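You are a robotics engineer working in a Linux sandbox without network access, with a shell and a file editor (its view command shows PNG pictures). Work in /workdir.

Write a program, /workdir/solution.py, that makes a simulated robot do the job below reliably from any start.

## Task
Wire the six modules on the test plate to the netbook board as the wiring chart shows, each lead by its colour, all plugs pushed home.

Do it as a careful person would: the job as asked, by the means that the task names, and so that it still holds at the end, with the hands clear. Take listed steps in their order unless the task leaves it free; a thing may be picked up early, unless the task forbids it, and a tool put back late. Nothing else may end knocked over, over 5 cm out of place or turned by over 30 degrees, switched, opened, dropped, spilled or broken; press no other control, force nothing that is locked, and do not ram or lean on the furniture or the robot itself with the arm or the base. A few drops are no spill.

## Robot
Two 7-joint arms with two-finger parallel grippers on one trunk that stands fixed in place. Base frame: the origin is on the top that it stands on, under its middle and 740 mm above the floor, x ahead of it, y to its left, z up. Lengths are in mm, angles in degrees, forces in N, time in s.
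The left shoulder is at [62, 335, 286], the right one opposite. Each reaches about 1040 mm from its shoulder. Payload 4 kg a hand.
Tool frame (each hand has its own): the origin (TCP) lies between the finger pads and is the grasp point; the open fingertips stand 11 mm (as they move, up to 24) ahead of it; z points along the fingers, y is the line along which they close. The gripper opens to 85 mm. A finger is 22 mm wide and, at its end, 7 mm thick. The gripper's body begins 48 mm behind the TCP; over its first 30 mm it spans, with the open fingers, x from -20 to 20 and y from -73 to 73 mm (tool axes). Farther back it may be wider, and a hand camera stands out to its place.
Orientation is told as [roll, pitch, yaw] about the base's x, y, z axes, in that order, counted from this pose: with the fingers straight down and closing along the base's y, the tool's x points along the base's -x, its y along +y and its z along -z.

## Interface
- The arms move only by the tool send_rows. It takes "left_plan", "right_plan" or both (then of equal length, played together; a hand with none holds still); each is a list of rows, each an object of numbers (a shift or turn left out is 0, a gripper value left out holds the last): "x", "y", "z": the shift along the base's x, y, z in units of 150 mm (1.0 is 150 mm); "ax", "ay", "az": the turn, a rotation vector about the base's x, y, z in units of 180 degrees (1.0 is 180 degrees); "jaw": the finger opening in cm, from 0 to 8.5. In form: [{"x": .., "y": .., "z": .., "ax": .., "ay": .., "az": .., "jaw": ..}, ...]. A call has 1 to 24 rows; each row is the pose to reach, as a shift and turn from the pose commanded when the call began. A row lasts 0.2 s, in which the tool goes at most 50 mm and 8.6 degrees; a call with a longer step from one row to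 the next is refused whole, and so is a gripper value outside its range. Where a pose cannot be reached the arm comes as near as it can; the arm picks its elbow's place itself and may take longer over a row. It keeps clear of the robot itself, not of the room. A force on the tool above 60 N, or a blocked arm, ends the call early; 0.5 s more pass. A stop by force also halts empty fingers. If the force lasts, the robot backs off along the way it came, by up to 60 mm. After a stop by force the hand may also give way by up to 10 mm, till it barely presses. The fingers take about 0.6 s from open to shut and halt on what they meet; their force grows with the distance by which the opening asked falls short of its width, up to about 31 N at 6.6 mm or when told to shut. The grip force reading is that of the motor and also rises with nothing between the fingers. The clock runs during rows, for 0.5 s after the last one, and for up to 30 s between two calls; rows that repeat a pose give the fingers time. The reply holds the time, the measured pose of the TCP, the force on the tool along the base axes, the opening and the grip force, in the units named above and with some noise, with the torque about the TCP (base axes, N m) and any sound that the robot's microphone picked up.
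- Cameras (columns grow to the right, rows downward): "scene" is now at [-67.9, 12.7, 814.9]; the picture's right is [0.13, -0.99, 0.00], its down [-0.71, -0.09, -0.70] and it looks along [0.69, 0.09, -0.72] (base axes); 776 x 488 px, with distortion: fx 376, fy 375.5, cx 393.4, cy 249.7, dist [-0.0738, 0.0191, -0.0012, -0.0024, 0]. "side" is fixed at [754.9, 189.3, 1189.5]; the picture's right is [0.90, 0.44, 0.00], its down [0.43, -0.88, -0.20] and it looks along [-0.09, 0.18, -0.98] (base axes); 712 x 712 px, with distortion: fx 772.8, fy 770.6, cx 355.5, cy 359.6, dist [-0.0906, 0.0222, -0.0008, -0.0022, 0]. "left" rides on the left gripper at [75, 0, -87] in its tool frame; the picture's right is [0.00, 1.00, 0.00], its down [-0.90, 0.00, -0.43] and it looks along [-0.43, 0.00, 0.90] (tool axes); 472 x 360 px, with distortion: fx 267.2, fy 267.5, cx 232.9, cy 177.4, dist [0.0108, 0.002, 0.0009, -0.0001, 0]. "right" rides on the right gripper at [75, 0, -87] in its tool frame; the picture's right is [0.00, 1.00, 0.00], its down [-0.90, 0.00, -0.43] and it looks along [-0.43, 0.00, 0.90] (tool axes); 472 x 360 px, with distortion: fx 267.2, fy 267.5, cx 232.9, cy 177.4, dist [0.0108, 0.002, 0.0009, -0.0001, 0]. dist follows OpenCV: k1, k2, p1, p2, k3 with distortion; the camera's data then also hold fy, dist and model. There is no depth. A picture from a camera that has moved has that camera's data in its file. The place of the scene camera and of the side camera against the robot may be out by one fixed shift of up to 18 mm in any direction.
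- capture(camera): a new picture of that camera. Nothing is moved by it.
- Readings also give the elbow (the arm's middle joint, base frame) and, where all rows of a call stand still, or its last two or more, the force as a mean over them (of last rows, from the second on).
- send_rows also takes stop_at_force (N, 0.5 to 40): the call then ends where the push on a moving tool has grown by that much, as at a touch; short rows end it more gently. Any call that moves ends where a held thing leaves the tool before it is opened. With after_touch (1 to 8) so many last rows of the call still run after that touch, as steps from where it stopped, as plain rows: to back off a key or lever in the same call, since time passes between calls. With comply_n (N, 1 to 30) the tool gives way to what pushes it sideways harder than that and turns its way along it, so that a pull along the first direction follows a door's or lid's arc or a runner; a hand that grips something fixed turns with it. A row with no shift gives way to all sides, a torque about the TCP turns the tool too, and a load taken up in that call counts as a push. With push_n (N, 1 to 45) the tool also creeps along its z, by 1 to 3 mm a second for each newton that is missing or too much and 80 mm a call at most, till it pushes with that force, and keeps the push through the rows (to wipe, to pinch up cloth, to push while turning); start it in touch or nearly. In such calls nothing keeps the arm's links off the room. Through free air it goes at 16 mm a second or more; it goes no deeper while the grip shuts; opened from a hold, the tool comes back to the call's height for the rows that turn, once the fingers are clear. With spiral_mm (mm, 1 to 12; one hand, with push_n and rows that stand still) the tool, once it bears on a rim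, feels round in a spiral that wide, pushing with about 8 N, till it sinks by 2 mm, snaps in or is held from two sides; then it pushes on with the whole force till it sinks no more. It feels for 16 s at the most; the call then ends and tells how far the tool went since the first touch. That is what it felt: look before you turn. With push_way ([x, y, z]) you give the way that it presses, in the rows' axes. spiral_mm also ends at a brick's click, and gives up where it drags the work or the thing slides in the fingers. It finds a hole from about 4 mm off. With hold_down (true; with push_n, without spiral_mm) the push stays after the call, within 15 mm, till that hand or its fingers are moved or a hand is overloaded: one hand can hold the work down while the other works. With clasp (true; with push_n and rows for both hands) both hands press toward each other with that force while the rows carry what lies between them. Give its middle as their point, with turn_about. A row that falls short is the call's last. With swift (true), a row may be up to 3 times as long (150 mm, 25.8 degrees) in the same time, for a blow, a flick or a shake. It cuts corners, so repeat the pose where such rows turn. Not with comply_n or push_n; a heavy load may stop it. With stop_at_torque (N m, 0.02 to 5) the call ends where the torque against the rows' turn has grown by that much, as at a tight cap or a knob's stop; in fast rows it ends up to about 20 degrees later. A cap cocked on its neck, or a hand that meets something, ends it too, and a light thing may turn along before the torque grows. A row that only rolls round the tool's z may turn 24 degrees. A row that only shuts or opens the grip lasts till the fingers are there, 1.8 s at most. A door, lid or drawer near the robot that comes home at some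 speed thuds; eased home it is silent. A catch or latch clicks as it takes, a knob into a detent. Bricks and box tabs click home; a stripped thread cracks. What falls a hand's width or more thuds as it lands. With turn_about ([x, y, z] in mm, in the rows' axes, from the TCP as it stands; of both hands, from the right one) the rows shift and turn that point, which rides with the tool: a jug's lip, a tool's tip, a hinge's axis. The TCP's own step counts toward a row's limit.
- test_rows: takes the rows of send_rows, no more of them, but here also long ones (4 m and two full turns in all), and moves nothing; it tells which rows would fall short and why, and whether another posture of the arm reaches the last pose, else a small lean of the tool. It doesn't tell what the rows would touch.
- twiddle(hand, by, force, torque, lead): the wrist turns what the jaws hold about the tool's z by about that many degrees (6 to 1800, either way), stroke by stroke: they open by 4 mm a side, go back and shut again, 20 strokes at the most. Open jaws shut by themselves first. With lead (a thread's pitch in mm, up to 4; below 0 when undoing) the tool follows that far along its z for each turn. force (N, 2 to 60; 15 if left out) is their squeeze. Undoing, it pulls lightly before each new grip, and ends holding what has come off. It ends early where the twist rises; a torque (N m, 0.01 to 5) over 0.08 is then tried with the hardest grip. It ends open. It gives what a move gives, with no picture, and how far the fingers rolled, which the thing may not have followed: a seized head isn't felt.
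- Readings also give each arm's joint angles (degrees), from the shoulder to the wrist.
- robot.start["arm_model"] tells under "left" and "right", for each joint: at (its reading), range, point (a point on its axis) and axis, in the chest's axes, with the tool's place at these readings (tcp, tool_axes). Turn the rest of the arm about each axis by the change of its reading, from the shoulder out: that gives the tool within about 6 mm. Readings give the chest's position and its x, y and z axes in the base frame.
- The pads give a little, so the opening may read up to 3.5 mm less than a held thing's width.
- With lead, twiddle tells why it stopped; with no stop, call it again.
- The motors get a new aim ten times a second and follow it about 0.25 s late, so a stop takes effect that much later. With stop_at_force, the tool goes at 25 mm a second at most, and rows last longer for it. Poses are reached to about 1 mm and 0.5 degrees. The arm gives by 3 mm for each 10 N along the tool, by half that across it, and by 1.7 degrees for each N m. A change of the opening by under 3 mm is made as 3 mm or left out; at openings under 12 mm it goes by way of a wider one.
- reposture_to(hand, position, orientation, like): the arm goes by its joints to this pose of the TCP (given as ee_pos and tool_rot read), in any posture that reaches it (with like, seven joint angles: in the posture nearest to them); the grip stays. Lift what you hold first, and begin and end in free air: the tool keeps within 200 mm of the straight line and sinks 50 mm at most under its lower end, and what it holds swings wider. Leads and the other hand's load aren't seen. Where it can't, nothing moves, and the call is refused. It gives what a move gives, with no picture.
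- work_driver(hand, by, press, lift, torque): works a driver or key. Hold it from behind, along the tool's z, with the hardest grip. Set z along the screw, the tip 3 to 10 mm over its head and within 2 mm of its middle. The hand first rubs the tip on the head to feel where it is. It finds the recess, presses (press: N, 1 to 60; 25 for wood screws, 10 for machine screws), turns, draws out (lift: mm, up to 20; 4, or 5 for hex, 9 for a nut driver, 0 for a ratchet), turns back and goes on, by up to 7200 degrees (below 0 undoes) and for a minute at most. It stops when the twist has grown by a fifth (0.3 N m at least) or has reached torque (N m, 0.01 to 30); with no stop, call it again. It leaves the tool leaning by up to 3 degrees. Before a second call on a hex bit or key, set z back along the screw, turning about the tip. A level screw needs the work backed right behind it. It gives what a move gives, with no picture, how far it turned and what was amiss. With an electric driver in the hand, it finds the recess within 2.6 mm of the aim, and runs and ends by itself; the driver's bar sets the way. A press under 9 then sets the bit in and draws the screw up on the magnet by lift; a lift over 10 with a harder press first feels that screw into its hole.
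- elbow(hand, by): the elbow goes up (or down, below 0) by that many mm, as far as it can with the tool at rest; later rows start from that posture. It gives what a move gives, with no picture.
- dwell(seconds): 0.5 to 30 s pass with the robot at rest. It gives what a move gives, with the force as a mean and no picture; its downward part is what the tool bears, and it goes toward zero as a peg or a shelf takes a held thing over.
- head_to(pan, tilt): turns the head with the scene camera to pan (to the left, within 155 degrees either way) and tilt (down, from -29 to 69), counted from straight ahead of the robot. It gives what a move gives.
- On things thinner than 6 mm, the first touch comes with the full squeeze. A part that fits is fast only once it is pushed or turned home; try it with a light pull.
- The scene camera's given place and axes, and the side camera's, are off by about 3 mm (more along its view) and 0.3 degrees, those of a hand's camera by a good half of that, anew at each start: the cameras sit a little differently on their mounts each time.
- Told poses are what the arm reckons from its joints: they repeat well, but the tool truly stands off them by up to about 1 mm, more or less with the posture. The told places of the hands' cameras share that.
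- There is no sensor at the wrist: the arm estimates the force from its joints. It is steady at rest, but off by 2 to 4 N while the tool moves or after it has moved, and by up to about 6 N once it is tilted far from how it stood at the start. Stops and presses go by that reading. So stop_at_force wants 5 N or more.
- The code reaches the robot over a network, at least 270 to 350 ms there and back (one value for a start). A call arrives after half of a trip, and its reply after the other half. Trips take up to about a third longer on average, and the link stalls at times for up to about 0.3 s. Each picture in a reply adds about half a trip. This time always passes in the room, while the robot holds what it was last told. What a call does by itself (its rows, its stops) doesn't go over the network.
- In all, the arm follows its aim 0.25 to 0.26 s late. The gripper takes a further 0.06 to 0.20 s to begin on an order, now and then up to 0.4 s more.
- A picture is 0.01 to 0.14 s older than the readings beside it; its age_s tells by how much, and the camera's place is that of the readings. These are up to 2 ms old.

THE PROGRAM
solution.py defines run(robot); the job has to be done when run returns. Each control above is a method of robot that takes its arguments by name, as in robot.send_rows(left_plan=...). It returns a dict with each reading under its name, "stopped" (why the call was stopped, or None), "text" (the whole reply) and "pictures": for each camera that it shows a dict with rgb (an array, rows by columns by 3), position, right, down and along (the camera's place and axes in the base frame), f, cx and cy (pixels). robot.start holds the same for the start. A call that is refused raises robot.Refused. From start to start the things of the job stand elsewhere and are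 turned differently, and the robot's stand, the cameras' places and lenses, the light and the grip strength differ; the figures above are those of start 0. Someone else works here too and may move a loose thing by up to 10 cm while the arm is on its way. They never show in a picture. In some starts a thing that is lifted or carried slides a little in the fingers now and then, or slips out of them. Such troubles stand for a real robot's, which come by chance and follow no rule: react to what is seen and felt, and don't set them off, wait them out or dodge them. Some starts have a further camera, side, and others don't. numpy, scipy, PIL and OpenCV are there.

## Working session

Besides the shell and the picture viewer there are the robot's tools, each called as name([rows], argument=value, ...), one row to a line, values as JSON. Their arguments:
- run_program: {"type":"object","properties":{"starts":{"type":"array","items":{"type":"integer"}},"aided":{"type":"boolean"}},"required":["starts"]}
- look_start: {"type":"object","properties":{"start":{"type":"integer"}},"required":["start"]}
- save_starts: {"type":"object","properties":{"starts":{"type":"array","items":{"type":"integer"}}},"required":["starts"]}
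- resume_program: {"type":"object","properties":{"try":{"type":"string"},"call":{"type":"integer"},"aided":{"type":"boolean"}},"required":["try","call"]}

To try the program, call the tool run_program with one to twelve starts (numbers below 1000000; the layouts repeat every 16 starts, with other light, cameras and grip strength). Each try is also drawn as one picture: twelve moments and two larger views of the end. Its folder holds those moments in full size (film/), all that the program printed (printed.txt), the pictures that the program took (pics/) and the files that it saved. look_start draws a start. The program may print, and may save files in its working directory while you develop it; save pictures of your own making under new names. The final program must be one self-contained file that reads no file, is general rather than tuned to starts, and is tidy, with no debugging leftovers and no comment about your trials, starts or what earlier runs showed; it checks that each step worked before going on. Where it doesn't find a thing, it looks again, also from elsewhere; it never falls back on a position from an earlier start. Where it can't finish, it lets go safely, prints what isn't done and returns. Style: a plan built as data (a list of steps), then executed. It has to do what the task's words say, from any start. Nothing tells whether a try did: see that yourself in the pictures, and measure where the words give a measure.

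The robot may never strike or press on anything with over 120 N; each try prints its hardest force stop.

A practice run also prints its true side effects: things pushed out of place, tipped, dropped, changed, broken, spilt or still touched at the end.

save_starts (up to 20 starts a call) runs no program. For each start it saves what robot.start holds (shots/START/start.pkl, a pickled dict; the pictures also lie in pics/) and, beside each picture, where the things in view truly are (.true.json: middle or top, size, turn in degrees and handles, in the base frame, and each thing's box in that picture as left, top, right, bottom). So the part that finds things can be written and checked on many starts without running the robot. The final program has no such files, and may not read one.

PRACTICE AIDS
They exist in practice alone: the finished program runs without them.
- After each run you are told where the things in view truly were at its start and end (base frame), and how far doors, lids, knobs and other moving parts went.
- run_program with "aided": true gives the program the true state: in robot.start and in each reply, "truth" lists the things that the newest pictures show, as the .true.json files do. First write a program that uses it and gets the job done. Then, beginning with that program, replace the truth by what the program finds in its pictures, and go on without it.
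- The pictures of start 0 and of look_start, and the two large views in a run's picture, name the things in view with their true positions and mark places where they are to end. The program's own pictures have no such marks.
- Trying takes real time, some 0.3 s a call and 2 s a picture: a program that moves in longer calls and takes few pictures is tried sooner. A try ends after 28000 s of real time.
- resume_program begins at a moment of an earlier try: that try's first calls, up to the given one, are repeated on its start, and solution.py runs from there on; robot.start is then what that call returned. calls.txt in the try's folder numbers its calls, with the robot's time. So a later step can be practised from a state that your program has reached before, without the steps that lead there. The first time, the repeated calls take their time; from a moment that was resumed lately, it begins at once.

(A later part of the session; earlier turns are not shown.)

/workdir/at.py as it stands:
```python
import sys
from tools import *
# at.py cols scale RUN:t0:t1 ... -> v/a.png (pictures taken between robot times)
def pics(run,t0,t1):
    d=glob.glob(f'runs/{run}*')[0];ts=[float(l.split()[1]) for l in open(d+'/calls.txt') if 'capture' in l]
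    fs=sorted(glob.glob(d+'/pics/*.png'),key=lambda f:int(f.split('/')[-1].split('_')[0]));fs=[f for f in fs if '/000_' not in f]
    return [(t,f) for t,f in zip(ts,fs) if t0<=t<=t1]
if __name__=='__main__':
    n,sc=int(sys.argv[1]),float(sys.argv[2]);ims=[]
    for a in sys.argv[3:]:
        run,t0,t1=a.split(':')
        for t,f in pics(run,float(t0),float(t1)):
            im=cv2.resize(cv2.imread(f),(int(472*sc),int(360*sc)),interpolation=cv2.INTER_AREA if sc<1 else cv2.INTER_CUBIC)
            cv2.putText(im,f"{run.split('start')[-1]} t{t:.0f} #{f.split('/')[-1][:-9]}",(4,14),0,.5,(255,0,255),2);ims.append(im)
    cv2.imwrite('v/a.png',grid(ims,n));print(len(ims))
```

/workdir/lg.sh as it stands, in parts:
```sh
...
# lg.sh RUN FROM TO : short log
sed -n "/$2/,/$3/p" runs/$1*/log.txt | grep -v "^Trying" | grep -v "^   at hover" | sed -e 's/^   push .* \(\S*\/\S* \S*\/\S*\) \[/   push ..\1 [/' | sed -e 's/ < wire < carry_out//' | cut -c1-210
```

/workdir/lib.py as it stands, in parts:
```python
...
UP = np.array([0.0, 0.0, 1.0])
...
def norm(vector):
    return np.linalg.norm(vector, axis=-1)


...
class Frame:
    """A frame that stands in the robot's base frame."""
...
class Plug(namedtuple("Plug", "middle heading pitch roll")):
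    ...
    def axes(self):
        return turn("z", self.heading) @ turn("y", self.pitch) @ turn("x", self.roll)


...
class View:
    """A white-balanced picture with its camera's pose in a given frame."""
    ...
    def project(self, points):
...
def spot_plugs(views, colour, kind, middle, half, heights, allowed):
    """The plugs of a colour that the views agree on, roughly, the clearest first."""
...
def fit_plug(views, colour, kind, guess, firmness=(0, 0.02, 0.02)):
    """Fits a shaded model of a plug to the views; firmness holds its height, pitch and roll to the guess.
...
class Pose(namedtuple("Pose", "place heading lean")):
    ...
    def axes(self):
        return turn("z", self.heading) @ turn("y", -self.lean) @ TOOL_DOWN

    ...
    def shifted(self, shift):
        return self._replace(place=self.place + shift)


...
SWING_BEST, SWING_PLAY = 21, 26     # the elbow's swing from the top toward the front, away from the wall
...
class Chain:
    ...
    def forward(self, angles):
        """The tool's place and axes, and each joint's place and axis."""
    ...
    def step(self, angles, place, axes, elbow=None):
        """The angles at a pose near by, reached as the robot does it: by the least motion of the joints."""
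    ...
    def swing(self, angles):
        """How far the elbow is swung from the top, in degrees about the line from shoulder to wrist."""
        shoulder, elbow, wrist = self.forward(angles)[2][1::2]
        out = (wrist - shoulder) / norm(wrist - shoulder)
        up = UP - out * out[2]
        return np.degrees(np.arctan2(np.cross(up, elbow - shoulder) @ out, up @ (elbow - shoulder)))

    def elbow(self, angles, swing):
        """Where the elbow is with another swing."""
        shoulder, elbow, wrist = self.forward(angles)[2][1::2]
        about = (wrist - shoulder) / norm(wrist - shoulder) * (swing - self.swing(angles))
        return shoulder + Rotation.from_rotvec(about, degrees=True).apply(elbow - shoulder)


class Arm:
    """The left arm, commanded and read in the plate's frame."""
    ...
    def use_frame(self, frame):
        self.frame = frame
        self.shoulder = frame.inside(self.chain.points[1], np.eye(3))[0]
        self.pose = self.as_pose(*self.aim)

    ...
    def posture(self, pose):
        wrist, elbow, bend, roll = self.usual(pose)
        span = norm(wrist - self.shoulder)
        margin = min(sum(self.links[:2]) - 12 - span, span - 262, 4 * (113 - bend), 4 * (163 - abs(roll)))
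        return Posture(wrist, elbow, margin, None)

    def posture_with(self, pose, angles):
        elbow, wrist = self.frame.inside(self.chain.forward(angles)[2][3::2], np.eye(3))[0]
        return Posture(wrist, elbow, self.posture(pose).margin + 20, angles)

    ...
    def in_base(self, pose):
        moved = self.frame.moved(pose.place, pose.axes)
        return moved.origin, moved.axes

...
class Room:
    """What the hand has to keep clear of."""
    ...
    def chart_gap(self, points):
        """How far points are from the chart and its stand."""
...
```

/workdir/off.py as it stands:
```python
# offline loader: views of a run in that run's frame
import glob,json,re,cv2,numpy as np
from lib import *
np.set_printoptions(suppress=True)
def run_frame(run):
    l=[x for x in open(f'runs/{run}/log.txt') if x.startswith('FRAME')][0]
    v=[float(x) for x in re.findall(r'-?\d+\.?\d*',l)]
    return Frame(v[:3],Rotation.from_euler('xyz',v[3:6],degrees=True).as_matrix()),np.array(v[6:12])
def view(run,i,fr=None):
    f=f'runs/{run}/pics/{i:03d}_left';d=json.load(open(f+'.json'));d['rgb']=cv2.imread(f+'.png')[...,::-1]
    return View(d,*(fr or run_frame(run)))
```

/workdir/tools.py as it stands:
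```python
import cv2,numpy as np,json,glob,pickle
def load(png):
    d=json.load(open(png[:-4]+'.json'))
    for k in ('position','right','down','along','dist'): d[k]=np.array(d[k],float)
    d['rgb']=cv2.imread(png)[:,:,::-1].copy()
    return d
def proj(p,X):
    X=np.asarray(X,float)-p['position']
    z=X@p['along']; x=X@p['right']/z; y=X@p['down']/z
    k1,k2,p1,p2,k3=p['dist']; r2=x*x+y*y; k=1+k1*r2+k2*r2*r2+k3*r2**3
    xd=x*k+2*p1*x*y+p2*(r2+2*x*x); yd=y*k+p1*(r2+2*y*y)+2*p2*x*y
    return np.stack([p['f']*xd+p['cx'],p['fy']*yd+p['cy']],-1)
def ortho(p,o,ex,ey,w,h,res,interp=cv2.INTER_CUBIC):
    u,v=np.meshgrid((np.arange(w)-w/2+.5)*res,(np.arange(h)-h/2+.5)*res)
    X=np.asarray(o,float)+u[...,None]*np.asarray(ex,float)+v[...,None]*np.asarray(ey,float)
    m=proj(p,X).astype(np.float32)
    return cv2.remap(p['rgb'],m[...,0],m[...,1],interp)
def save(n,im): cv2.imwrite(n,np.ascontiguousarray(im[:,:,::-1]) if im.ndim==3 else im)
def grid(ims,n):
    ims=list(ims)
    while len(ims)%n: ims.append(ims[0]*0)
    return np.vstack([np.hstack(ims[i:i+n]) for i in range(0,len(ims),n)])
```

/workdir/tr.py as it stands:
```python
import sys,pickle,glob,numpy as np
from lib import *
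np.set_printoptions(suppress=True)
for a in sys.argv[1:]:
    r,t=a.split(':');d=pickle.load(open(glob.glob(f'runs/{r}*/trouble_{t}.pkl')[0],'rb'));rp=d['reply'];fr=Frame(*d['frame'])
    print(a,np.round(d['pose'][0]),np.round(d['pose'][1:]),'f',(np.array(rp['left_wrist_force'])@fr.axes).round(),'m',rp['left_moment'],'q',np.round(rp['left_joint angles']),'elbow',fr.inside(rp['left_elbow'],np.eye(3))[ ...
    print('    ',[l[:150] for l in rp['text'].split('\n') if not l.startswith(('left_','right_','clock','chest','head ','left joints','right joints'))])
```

```bash
cd /workdir && python3 tr.py $(ls runs/037_start405/trouble_2[5-7]??.pkl | head -4| sed 's/runs\///;s/\/trouble_/:/;s/.pkl//') | grep -v "^  " | sed 's/ f \[.*\] q / q /;s/chart.*//' ; grep -B14 -m1 "TROUBLE 2685" runs/037_start405/log.txt | cut -c1-170; awk '$2>2590 && $2<2690' runs/037_start405/calls.txt | awk '{printf "%s:%s ",$2,substr($4,1,4)}'; cat fake.py; cat > w15.py <<'E'
import sys,pickle,glob,numpy as np
from lib import *
np.set_printoptions(suppress=True)
class R: pass
def load(f):
    d=pickle.load(open(glob.glob(f)[0],'rb'));rp=d['reply']
    r=R();r.start=dict(rp,arm_model=d['model'],**{'chest position':d['chest']});a=Arm(r);a.use_frame(Frame(*d['frame']));room=Room();room.__dict__.update(d['room']);return a,room
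a,room=load('runs/037_start407/trouble_2303.pkl')
for up in (0,40):
    a.aim=a.in_base(a.pose.shifted(UP*up))
    usual = np.radians([0, 35, 20, 70, -10, 80, 150 - a.pose.heading])
    u = a.chain.step(usual, *a.aim, elbow=a.chain.elbow(a.angles, SWING_BEST));print(np.degrees(u).round(),a.chain.swing(u),norm(a.chain.forward(u)[0]-a.aim[0]),a.posture(a.pose).margin)
E
python3 w15.py
```

```text
037_start405:2685 [-48.  72. 120.] [180.  32.] q [   7.   69.   69.   62.  121. -114. -175.] elbow [-194.   48.  429.] 
037_start405:2697 [-43.  73. 163.] [182.  30.] q [   8.   67.   74.   62.  120. -118. -175.] elbow [-203.   50.  448.] 
037_start405:2714 [-46.  74. 178.] [183.  28.] q [   9.   65.   76.   64.  121. -117. -176.] elbow [-211.   50.  460.] 
037_start405:2729 [-47.  76. 188.] [182.  28.] q [  10.   64.   76.   64.  122. -118. -175.] elbow [-216.   51.  467.] 
== wire the green lead 2551.4
== wire the red lead 2551.4
== wire the yellow lead 2551.4
== wire the white lead 2551.4
   fit white [296.1 -41.6  10.8] [-20.2  -2.5  89.8] 0.158
   grip skew -10 slant 32
   at picked 2622.7 gap 8.8
   NOTE picked [1.3 0.5 1. ] tilt 90 yaw -78
    Lay(entry=Entry(socket='CAMERA', heading=180), trail=140, overshoot=30)
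   at hover 2659.4 gap 8.8
   NOTE hover [ 0.6 -0.3  1.2] tilt 1 yaw -180
   push -3.2/1 -1.0/1 0.3/4 0.4/11 0.3/15 [-2.  1. 15.] [-100.1   71.7] False False
   push 0.5/4 0.5/10 0.5/14 3.6/12 4.7/16 8.0/13 [ 0. -0. 13.] [-100.9   71.7] True True
Trying to wire the white lead: no clear way
TROUBLE 2685.4 move < move < travel < view_from < look_near < trailing_end [-48.  72. 120.] 180 32 gap 18.7
2600.0:send 2602.1:repo 2603.9:repo 2605.3:send 2605.7:capt 2607.3:send 2607.6:capt 2617.6:send 2619.0:send 2620.4:send 2622.7:send 2623.0:capt 2624.8:send 2630.4:send 2634.6:repo 2638.4:repo 2640.7:repo 2644.8:send 2648.3:send 2650.3:send 2654.8:send 2656.6:send 2658.0:send 2659.4:send 2659.8:capt 2661.1:send 2662.4:send 2663.7:send 2664.9:send 2666.1:send 2667.3:send 2668.5:send 2669.8:send 2674.0:send 2675.2:send 2676.5:send 2677.7:send 2678.9:send 2680.1:send 2681.4:send 2683.4:send 2685.4:send 2688.6:send # offline kinematic stand-in for route tests
from lib import *
import pickle
class Fake:
    class Refused(Exception): pass
    def __init__(s,n):
        s.start=pickle.load(open(f'shots/{n}/start.pkl','rb'));s.c=Chain(s.start);s.q=np.radians(s.start['left_joint angles']);s.t=0
        a=Rotation.from_euler('xyz',s.start['left_tool_rot'],degrees=True)
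        s.p=np.array(s.start['left_ee_pos'],float);s.R=a.as_matrix()@TOOL_DOWN;s.log=[]
    def test_rows(s,**k): return {'text':'ok'}
    def rep(s):
        P=s.c.forward(s.q)[2]
        return {'left_ee_pos':s.p,'left_tool_rot':Rotation.from_matrix(s.R@TOOL_DOWN).as_euler('xyz',degrees=True),'left_joint angles':np.degrees(s.q),'left_elbow':P[3],'stopped':None,'text':'','clock':round(s.t,1),'left_wrist_force':[0,0,0],'left_finger_gap':85}
    def send_rows(s,left_plan,**k):
        p0,R0=s.p,s.R
        for r in left_plan:
            s.p=p0+150*np.array([r['x'],r['y'],r['z']]);s.R=Rotation.from_rotvec(180*np.array([r['ax'],r['ay'],r['az']]),degrees=True).as_matrix()@R0
            s.q=s.c.step(s.c.step(s.q,s.p,s.R),s.p,s.R);s.log.append((s.q,s.c.forward(s.q)[2][3]));s.t+=.2
        s.t+=.8
        return s.rep()
    def elbow(s,**k):
        for i in range(200):
            tcp,tool,P,A=s.c.forward(s.q);J=np.hstack([np.cross(A,tcp-P)/300,A]).T;n=np.linalg.svd(J)[2][-1]
            g=np.cross(A[:3],P[3]-P[:3])[:,2]@n[:3];s.q=s.c.step(s.q+n*np.clip(g*.001,-.02,.02),s.p,s.R)
        return s.rep()
    def reposture_to(s,like,**k):
        print('      dev',norm(s.c.forward((s.q+np.radians(like))/2)[0]-s.c.forward(s.q)[0]).round(),'at z',s.p[2].round());s.q=np.radians(like);return s.rep()
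[ -12.   43.   33.   98. -108.   44.  117.] 21.31657303834534 0.07651800177845021 183.10997717075514
[  -9.   40.   38.   96. -102.   46.  108.] 23.593780244547773 0.8848739422326828 183.10997717075514
```

```bash
cd /workdir && cat > w16.py <<'E'
exec(open('w15.py').read().split("a,room=load")[0])
for f in ('runs/037_start401/trouble_798.pkl','runs/037_start407/trouble_2817.pkl'):
    a,room=load(f);p=a.posture_with(a.pose,a.angles)
    P=np.linspace(p.wrist,p.elbow,21);print(room.chart.round(1),p.wrist.round(),p.elbow.round(),room.chart_gap(P).round(),(512-P[:,1]).round()[[0,-1]])
    print('usual',room.chart_gap(np.linspace(p.wrist,a.posture(a.pose).elbow,21)).min().round())
E
python3 w16.py; grep -h FRAME -B1 runs/037_start407/log.txt runs/037_start401/log.txt
```

```text
[-15.  211.5   1. ] [102. 277. 217.] [-77. 270. 475.] [ 53.  60.  66.  73.  80.  86.  93. 100. 107. 115. 123. 133. 143. 153.
 164. 175. 187. 198. 210. 222. 234.] [235. 242.]
usual 53.0
[ 22.5 251.5  12. ] [147. 402. 315.] [-96. 410. 515.] [ 63.  71.  79.  88.  97. 106. 116. 126. 135. 145. 155. 165. 175. 185.
 196. 206. 216. 226. 236. 246. 257.] [110. 102.]
usual 63.0
[ 22.5 251.5  12. ]
FRAME [624.61 393.15  -0.16] [ 0.02 -0.05 44.7 ] [-1.37 -0.27  3.41 -0.08 -0.12  0.08]
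--
[-15.  211.5   1. ]
FRAME [624.17 393.88  -0.73] [ 0.01  0.03 45.1 ] [ 0.36  1.33  0.67  0.1   0.12 -0.05]
```

```bash
cd /workdir && cat > w17.py <<'E'
import sys,re,pickle
from off import *
from at import pics
from tools import grid
def looks(run,t0,t1):
    fr=run_frame(run);out=[]
    for t,f in pics(run,t0,t1):
        if 'left' not in f: continue
        d=json.load(open(f[:-3]+'json'));d['rgb']=cv2.imread(f)[...,::-1];v=View(d,*fr)
        ray=v.axes@[0,-np.sin(np.radians(10)),np.cos(np.radians(10))];k=(14-v.place[2])/ray[2];pl=v.place+k*ray
        if 278<k<312 and abs(pl[0])<150 and all(norm(pl-o[2])>45 for o in out): out.append((t,v,pl))
    return out
if __name__=='__main__':
  ims=[]
  for s,t0,t1 in ((400,651,3600),(405,885,1500),(406,603,1040),(415,1074,1700),(403,1000,1570),(407,942,1500)):
    run=f'037_start{s}';room=Room();room.chart=pickle.load(open(glob.glob(f'runs/{run}/trouble*')[0],'rb'))['room']['chart']
    for t,v,pl in looks(run,t0,t1)[:3]:
        im=np.ascontiguousarray(v.picture['rgb'][...,::-1]);o=[]
        for p in spot_plugs([v],'white','flat',pl,130,[14],anywhere):
            try: q,m=fit_plug([v],'white','flat',p,(.3,.05,.05))
            except Trouble: m=9
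            px=v.project(p.middle).astype(int);cv2.circle(im,tuple(map(int,px)),12,(0,0,255),1);cv2.putText(im,f'{m:.2f}',(int(px[0])+10,int(px[1])-8),0,.5,(255,0,255),2);o.append(round(m,2))
        cv2.putText(im,f'{s} t{t:.0f}',(4,14),0,.5,(255,0,255),2);ims.append(im);print(s,t,pl.round(),o)
  cv2.imwrite('v/a.png',grid(ims,4))
E
python3 w17.py | wc -l
```

```text
18
```

View /workdir/v/a.png

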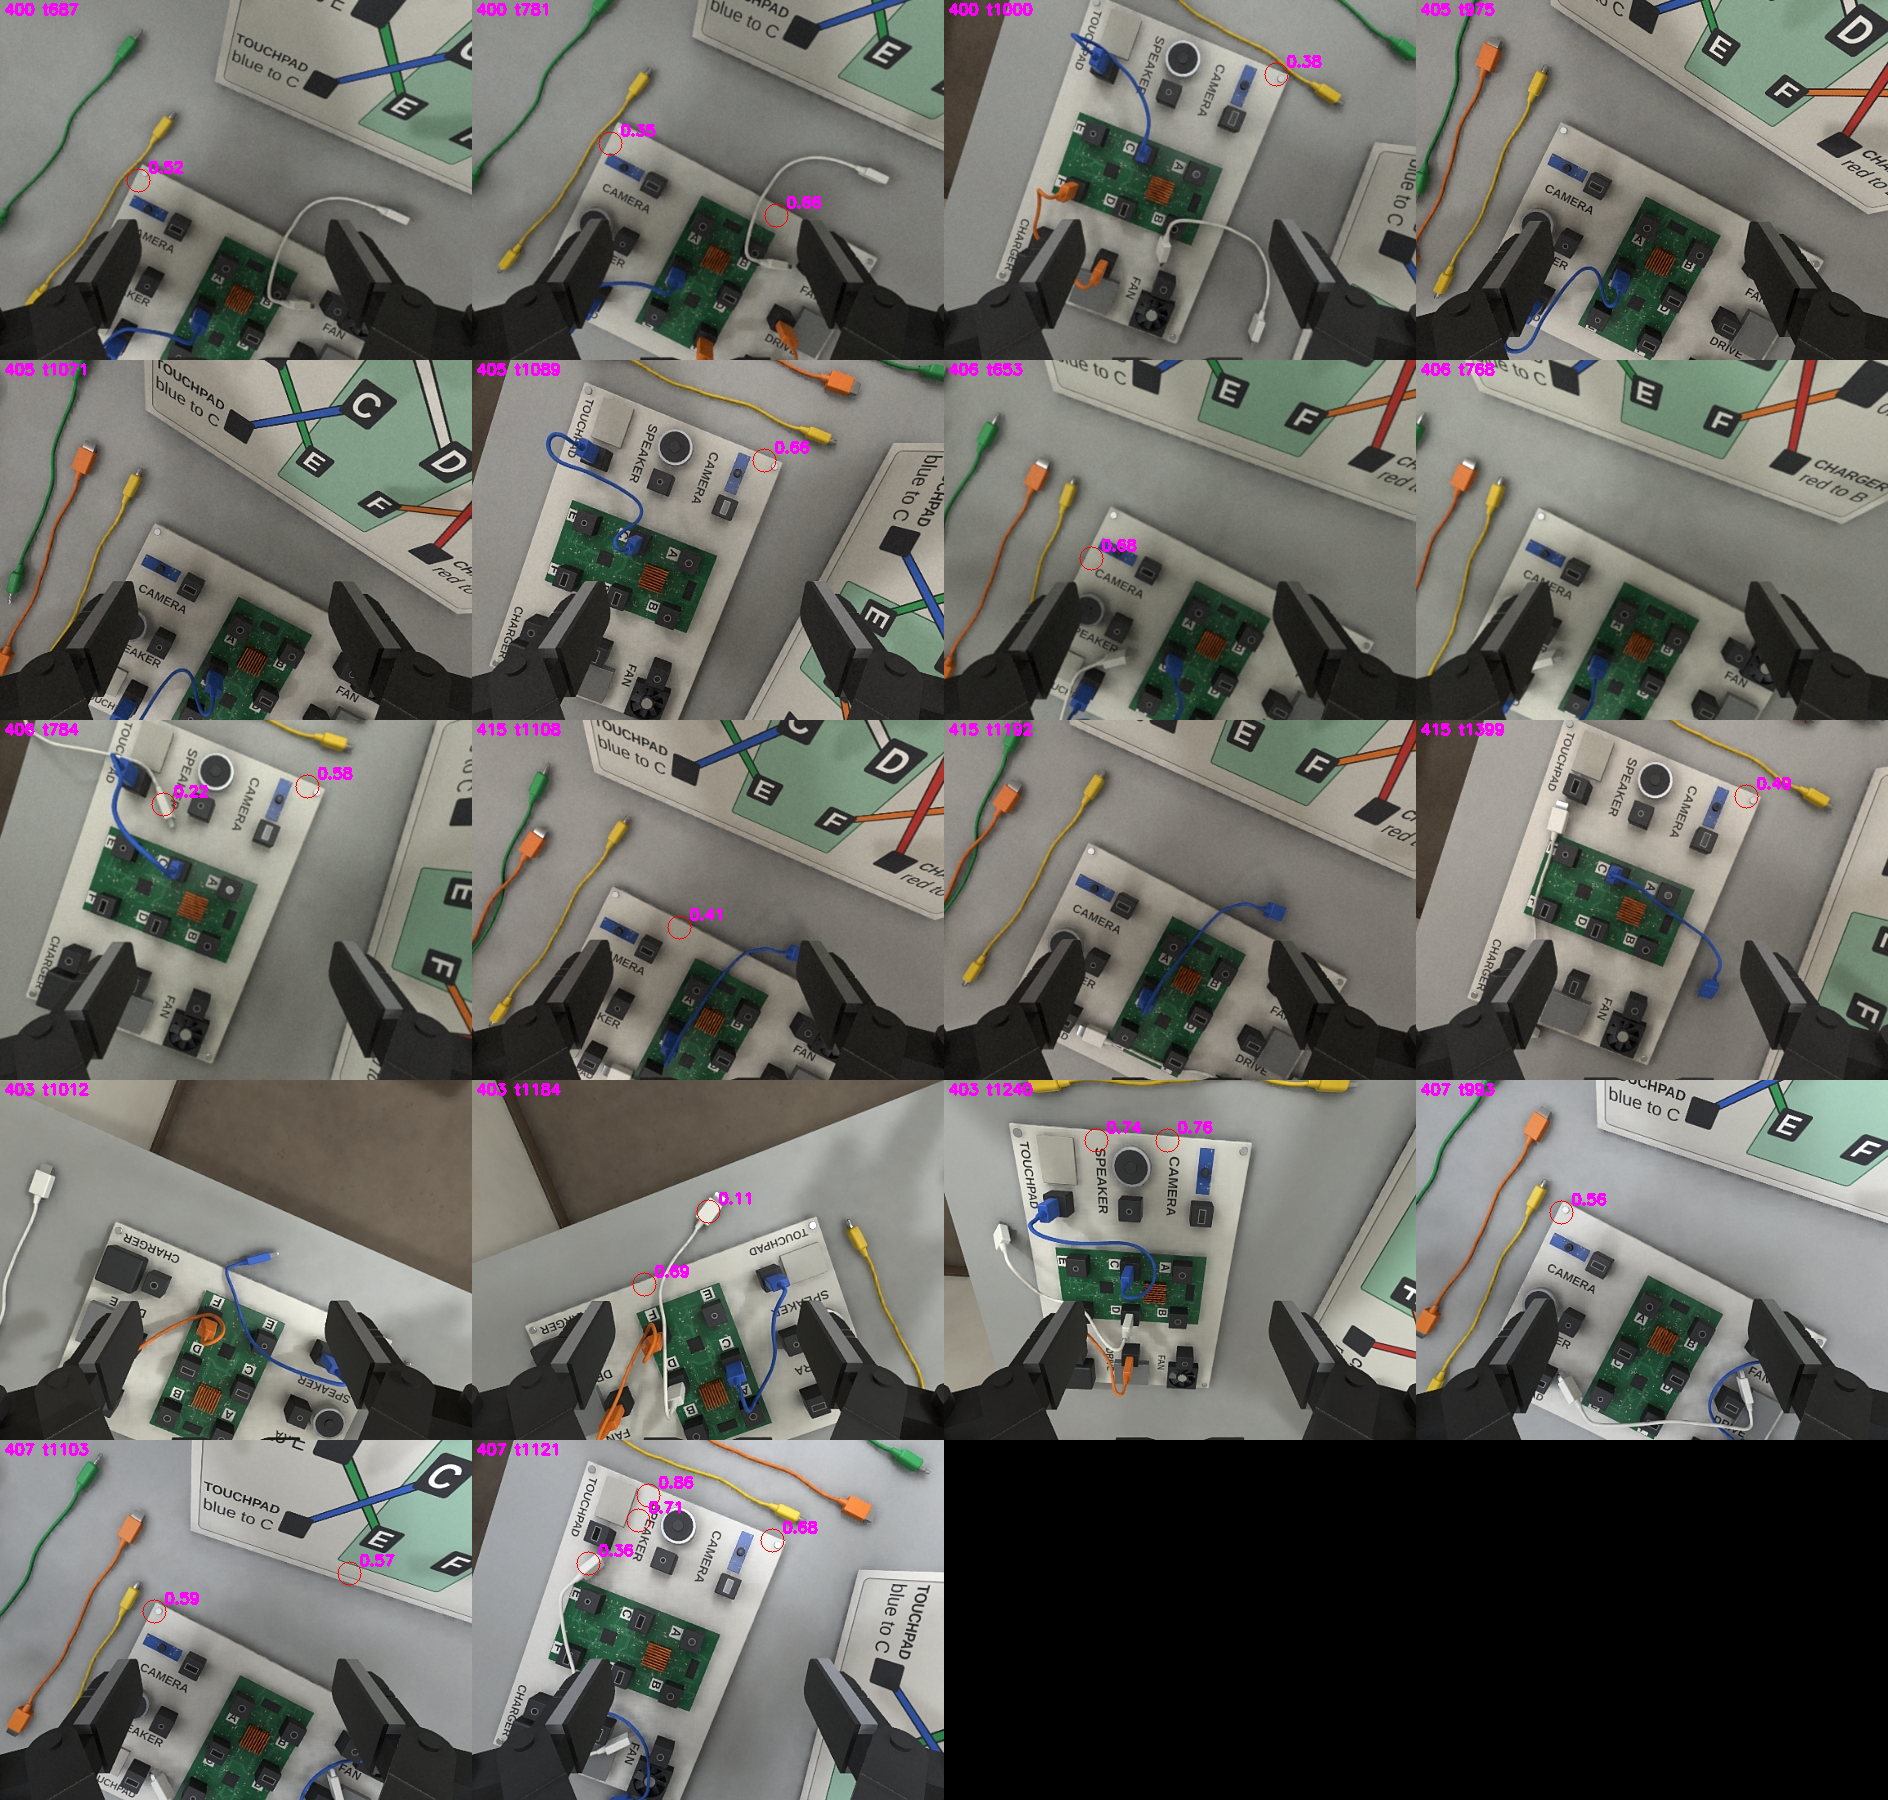

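```bash
cd /workdir && for s in 401 408; do sed -n '/wire the yellow/,/look the plugs/p' runs/037_start$s/log.txt | grep -v "^Trying\|NOTE\|   at \|^t=" | head -34 | sed -e 's/^   push .* \(\S*\/\S* \S*\/\S*\) \[/   push ..\1 [/;s/ < wire < carry_out//;s/entry=Entry//' | cut -c1-130; done
```

```text
== wire the yellow lead 1772.1
   fit yellow [-204.5 -132.2    6.6] [-92.6   2.1   2.2] 0.05
   grip skew 0 slant 50
    Lay((socket='FAN', heading=315), trail=340, overshoot=30)
   push ..5.8/19 9.8/16 [ 2. -1. 16.] [100.4  71.9] True True
   fit yellow [266.2 -11.9   6.9] [-5.  -1.7  0.3] 0.059
   laid r 186.0 skew 0 slant 38 Entry(socket='A', heading=240)
INJECT drop at [ 77.  68. 174.] 235 -6 1907.3
TROUBLE 1911.6 steer < move < move < bring_over < bo < second_end [ 77.  68. 174.] 235 -6 gap 0.0
   lay anew
    Lay((socket='FAN', heading=300), trail=0, overshoot=30)
   push ..7.1/20 11.2/18 [ 1. -1. 18.] [100.5  71.9] True True
TROUBLE 1991.0 second_end < se [ 72. 121. 117.] 300 33 gap 20.8
TROUBLE 2008.3 measure < second_end < se [153.  23. 146.] 182 -25 gap 85.2
TROUBLE 2025.5 measure < second_end < se [187.  10. 146.] 180 -25 gap 85.2
   lay anew
   aside Pose(place=array([285.55273367,  68.34113311,  25.2465914 ]), heading=150, lean=-58)
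TROUBLE 2085.1 second_end < se [286.  68.  75.] 150 -58 gap 24.8
   fit yellow [311.7  66.1   8.1] [-103.5   -0.1   -3.5] 0.092
   grip skew 30 slant 44
    Lay((socket='FAN', heading=300), trail=345, overshoot=30)
   push ..0.5/18 4.6/18 [ 1. -1. 18.] [100.1  72.4] True True
   lay anew
    Lay((socket='FAN', heading=300), trail=330, overshoot=30)
   push ..7.0/19 11.3/17 [-0. -0. 17.] [100.1  72. ] True True
TROUBLE 2289.3 second_end < se [ 71. 121. 117.] 300 33 gap 20.8
   lay anew
   aside Pose(place=array([285.55273367,  68.34113311,  25.2465914 ]), heading=150, lean=-58)
TROUBLE 2351.5 second_end < se [286.  68.  75.] 150 -58 gap 24.8
TROUBLE 2399.7 measure < first_end < fe [270.  80.  94.] 115 -42 gap 85.2
== look the plugs over 2410.7
== wire the yellow lead 2496.5
TROUBLE 2537.5 measure < first_end < fe [247.  88.  86.] 116 -42 gap 85.2
TROUBLE 2581.0 measure < first_end < fe [242. 110.  94.] 118 -42 gap 85.2
== wire the yellow lead 1746.0
   fit yellow [-207.6 -124.     6.7] [-94.6   3.1   0.9] 0.04
   grip skew 0 slant 50
    Lay((socket='FAN', heading=300), trail=340, overshoot=30)
   push ..8.1/13 10.1/12 [ 3. -0. 12.] [100.6  71.4] True True
   fit yellow [241.6 -24.5   6.5] [ 6.5 -3.2  2. ] 0.048
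   laid r 171.0 skew 0 slant 50 Entry(socket='A', heading=240)
INJECT drop at [ 64.  70. 173.] 240 0 1895.7
TROUBLE 1899.7 steer < move < move < bring_over < bo < second_end [ 64.  70. 173.] 240 0 gap 0.0
   lay anew
TROUBLE 1923.2 halt < go < go < settle < unplug < lay_anew [114.  90.  66.] 225 32 gap 23.4
   lay anew
    Lay((socket='FAN', heading=300), trail=340, overshoot=30)
   push ..10.0/12 12.0/11 [ 0. -0. 11.] [100.4  72.3] True True
TROUBLE 2001.0 second_end < se [ 72. 121. 117.] 300 33 gap 20.6
   fit yellow [180.7  46.    8.2] [-90.4   4.6  -1.1] 0.047
TROUBLE 2025.0 chosen < second_end < se [149.  44. 146.] 115 -25 gap 85.0
   fit yellow [180.3  46.4   6.4] [-90.2   1.   -2.8] 0.05
TROUBLE 2052.2 chosen < second_end < se [155.  81. 146.] 115 -25 gap 85.0
   lay anew
   aside Pose(place=array([245.55273367, 108.34113311,  25.2465914 ]), heading=150, lean=-58)
TROUBLE 2116.9 second_end < se [246. 108.  75.] 150 -58 gap 24.8
TROUBLE 2175.3 measure < first_end < fe [193. 102.  94.] 119 -42 gap 85.0
TROUBLE 2222.7 measure < first_end < fe [225. 110.  94.] 124 -42 gap 85.0
== look the plugs over 2238.1
== wire the yellow lead 2250.7
TROUBLE 2288.9 measure < first_end < fe [204. 119.  86.] 123 -42 gap 85.0
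TROUBLE 2328.4 measure < first_end < fe [192. 135.  94.] 134 -42 gap 85.0
   fit yellow [155.4 136.2   9.9] [113.  11.  -5.] 0.062
   grip skew -40 slant 50
    Lay((socket='FAN', heading=315), trail=340, overshoot=30)
   push ..-2.3/36 -2.3/40 [-3.  0. 40.] [100.9  71.7] True False
   caught? 0.1
   push ..5.5/38 5.2/40 [ 0.  0. 40.] [100.5  71.8] True False
```

```bash
cd /workdir && python3 at.py 4 1 037_start401:1991:2010 037_start401:2351:2400 037_start408:2001:2026 037_start408:2116:2176; sed -n '/TROUBLE 2351.5/,/TROUBLE 2399/p' runs/037_start401/log.txt | cut -c1-200
```

```text
14
TROUBLE 2351.5 second_end < se < wire < carry_out [286.  68.  75.] 150 -58 gap 24.8
Trying to wire the yellow lead: the plug is not where it was seen
TROUBLE 2399.7 measure < first_end < fe < wire < carry_out [270.  80.  94.] 115 -42 gap 85.2
```

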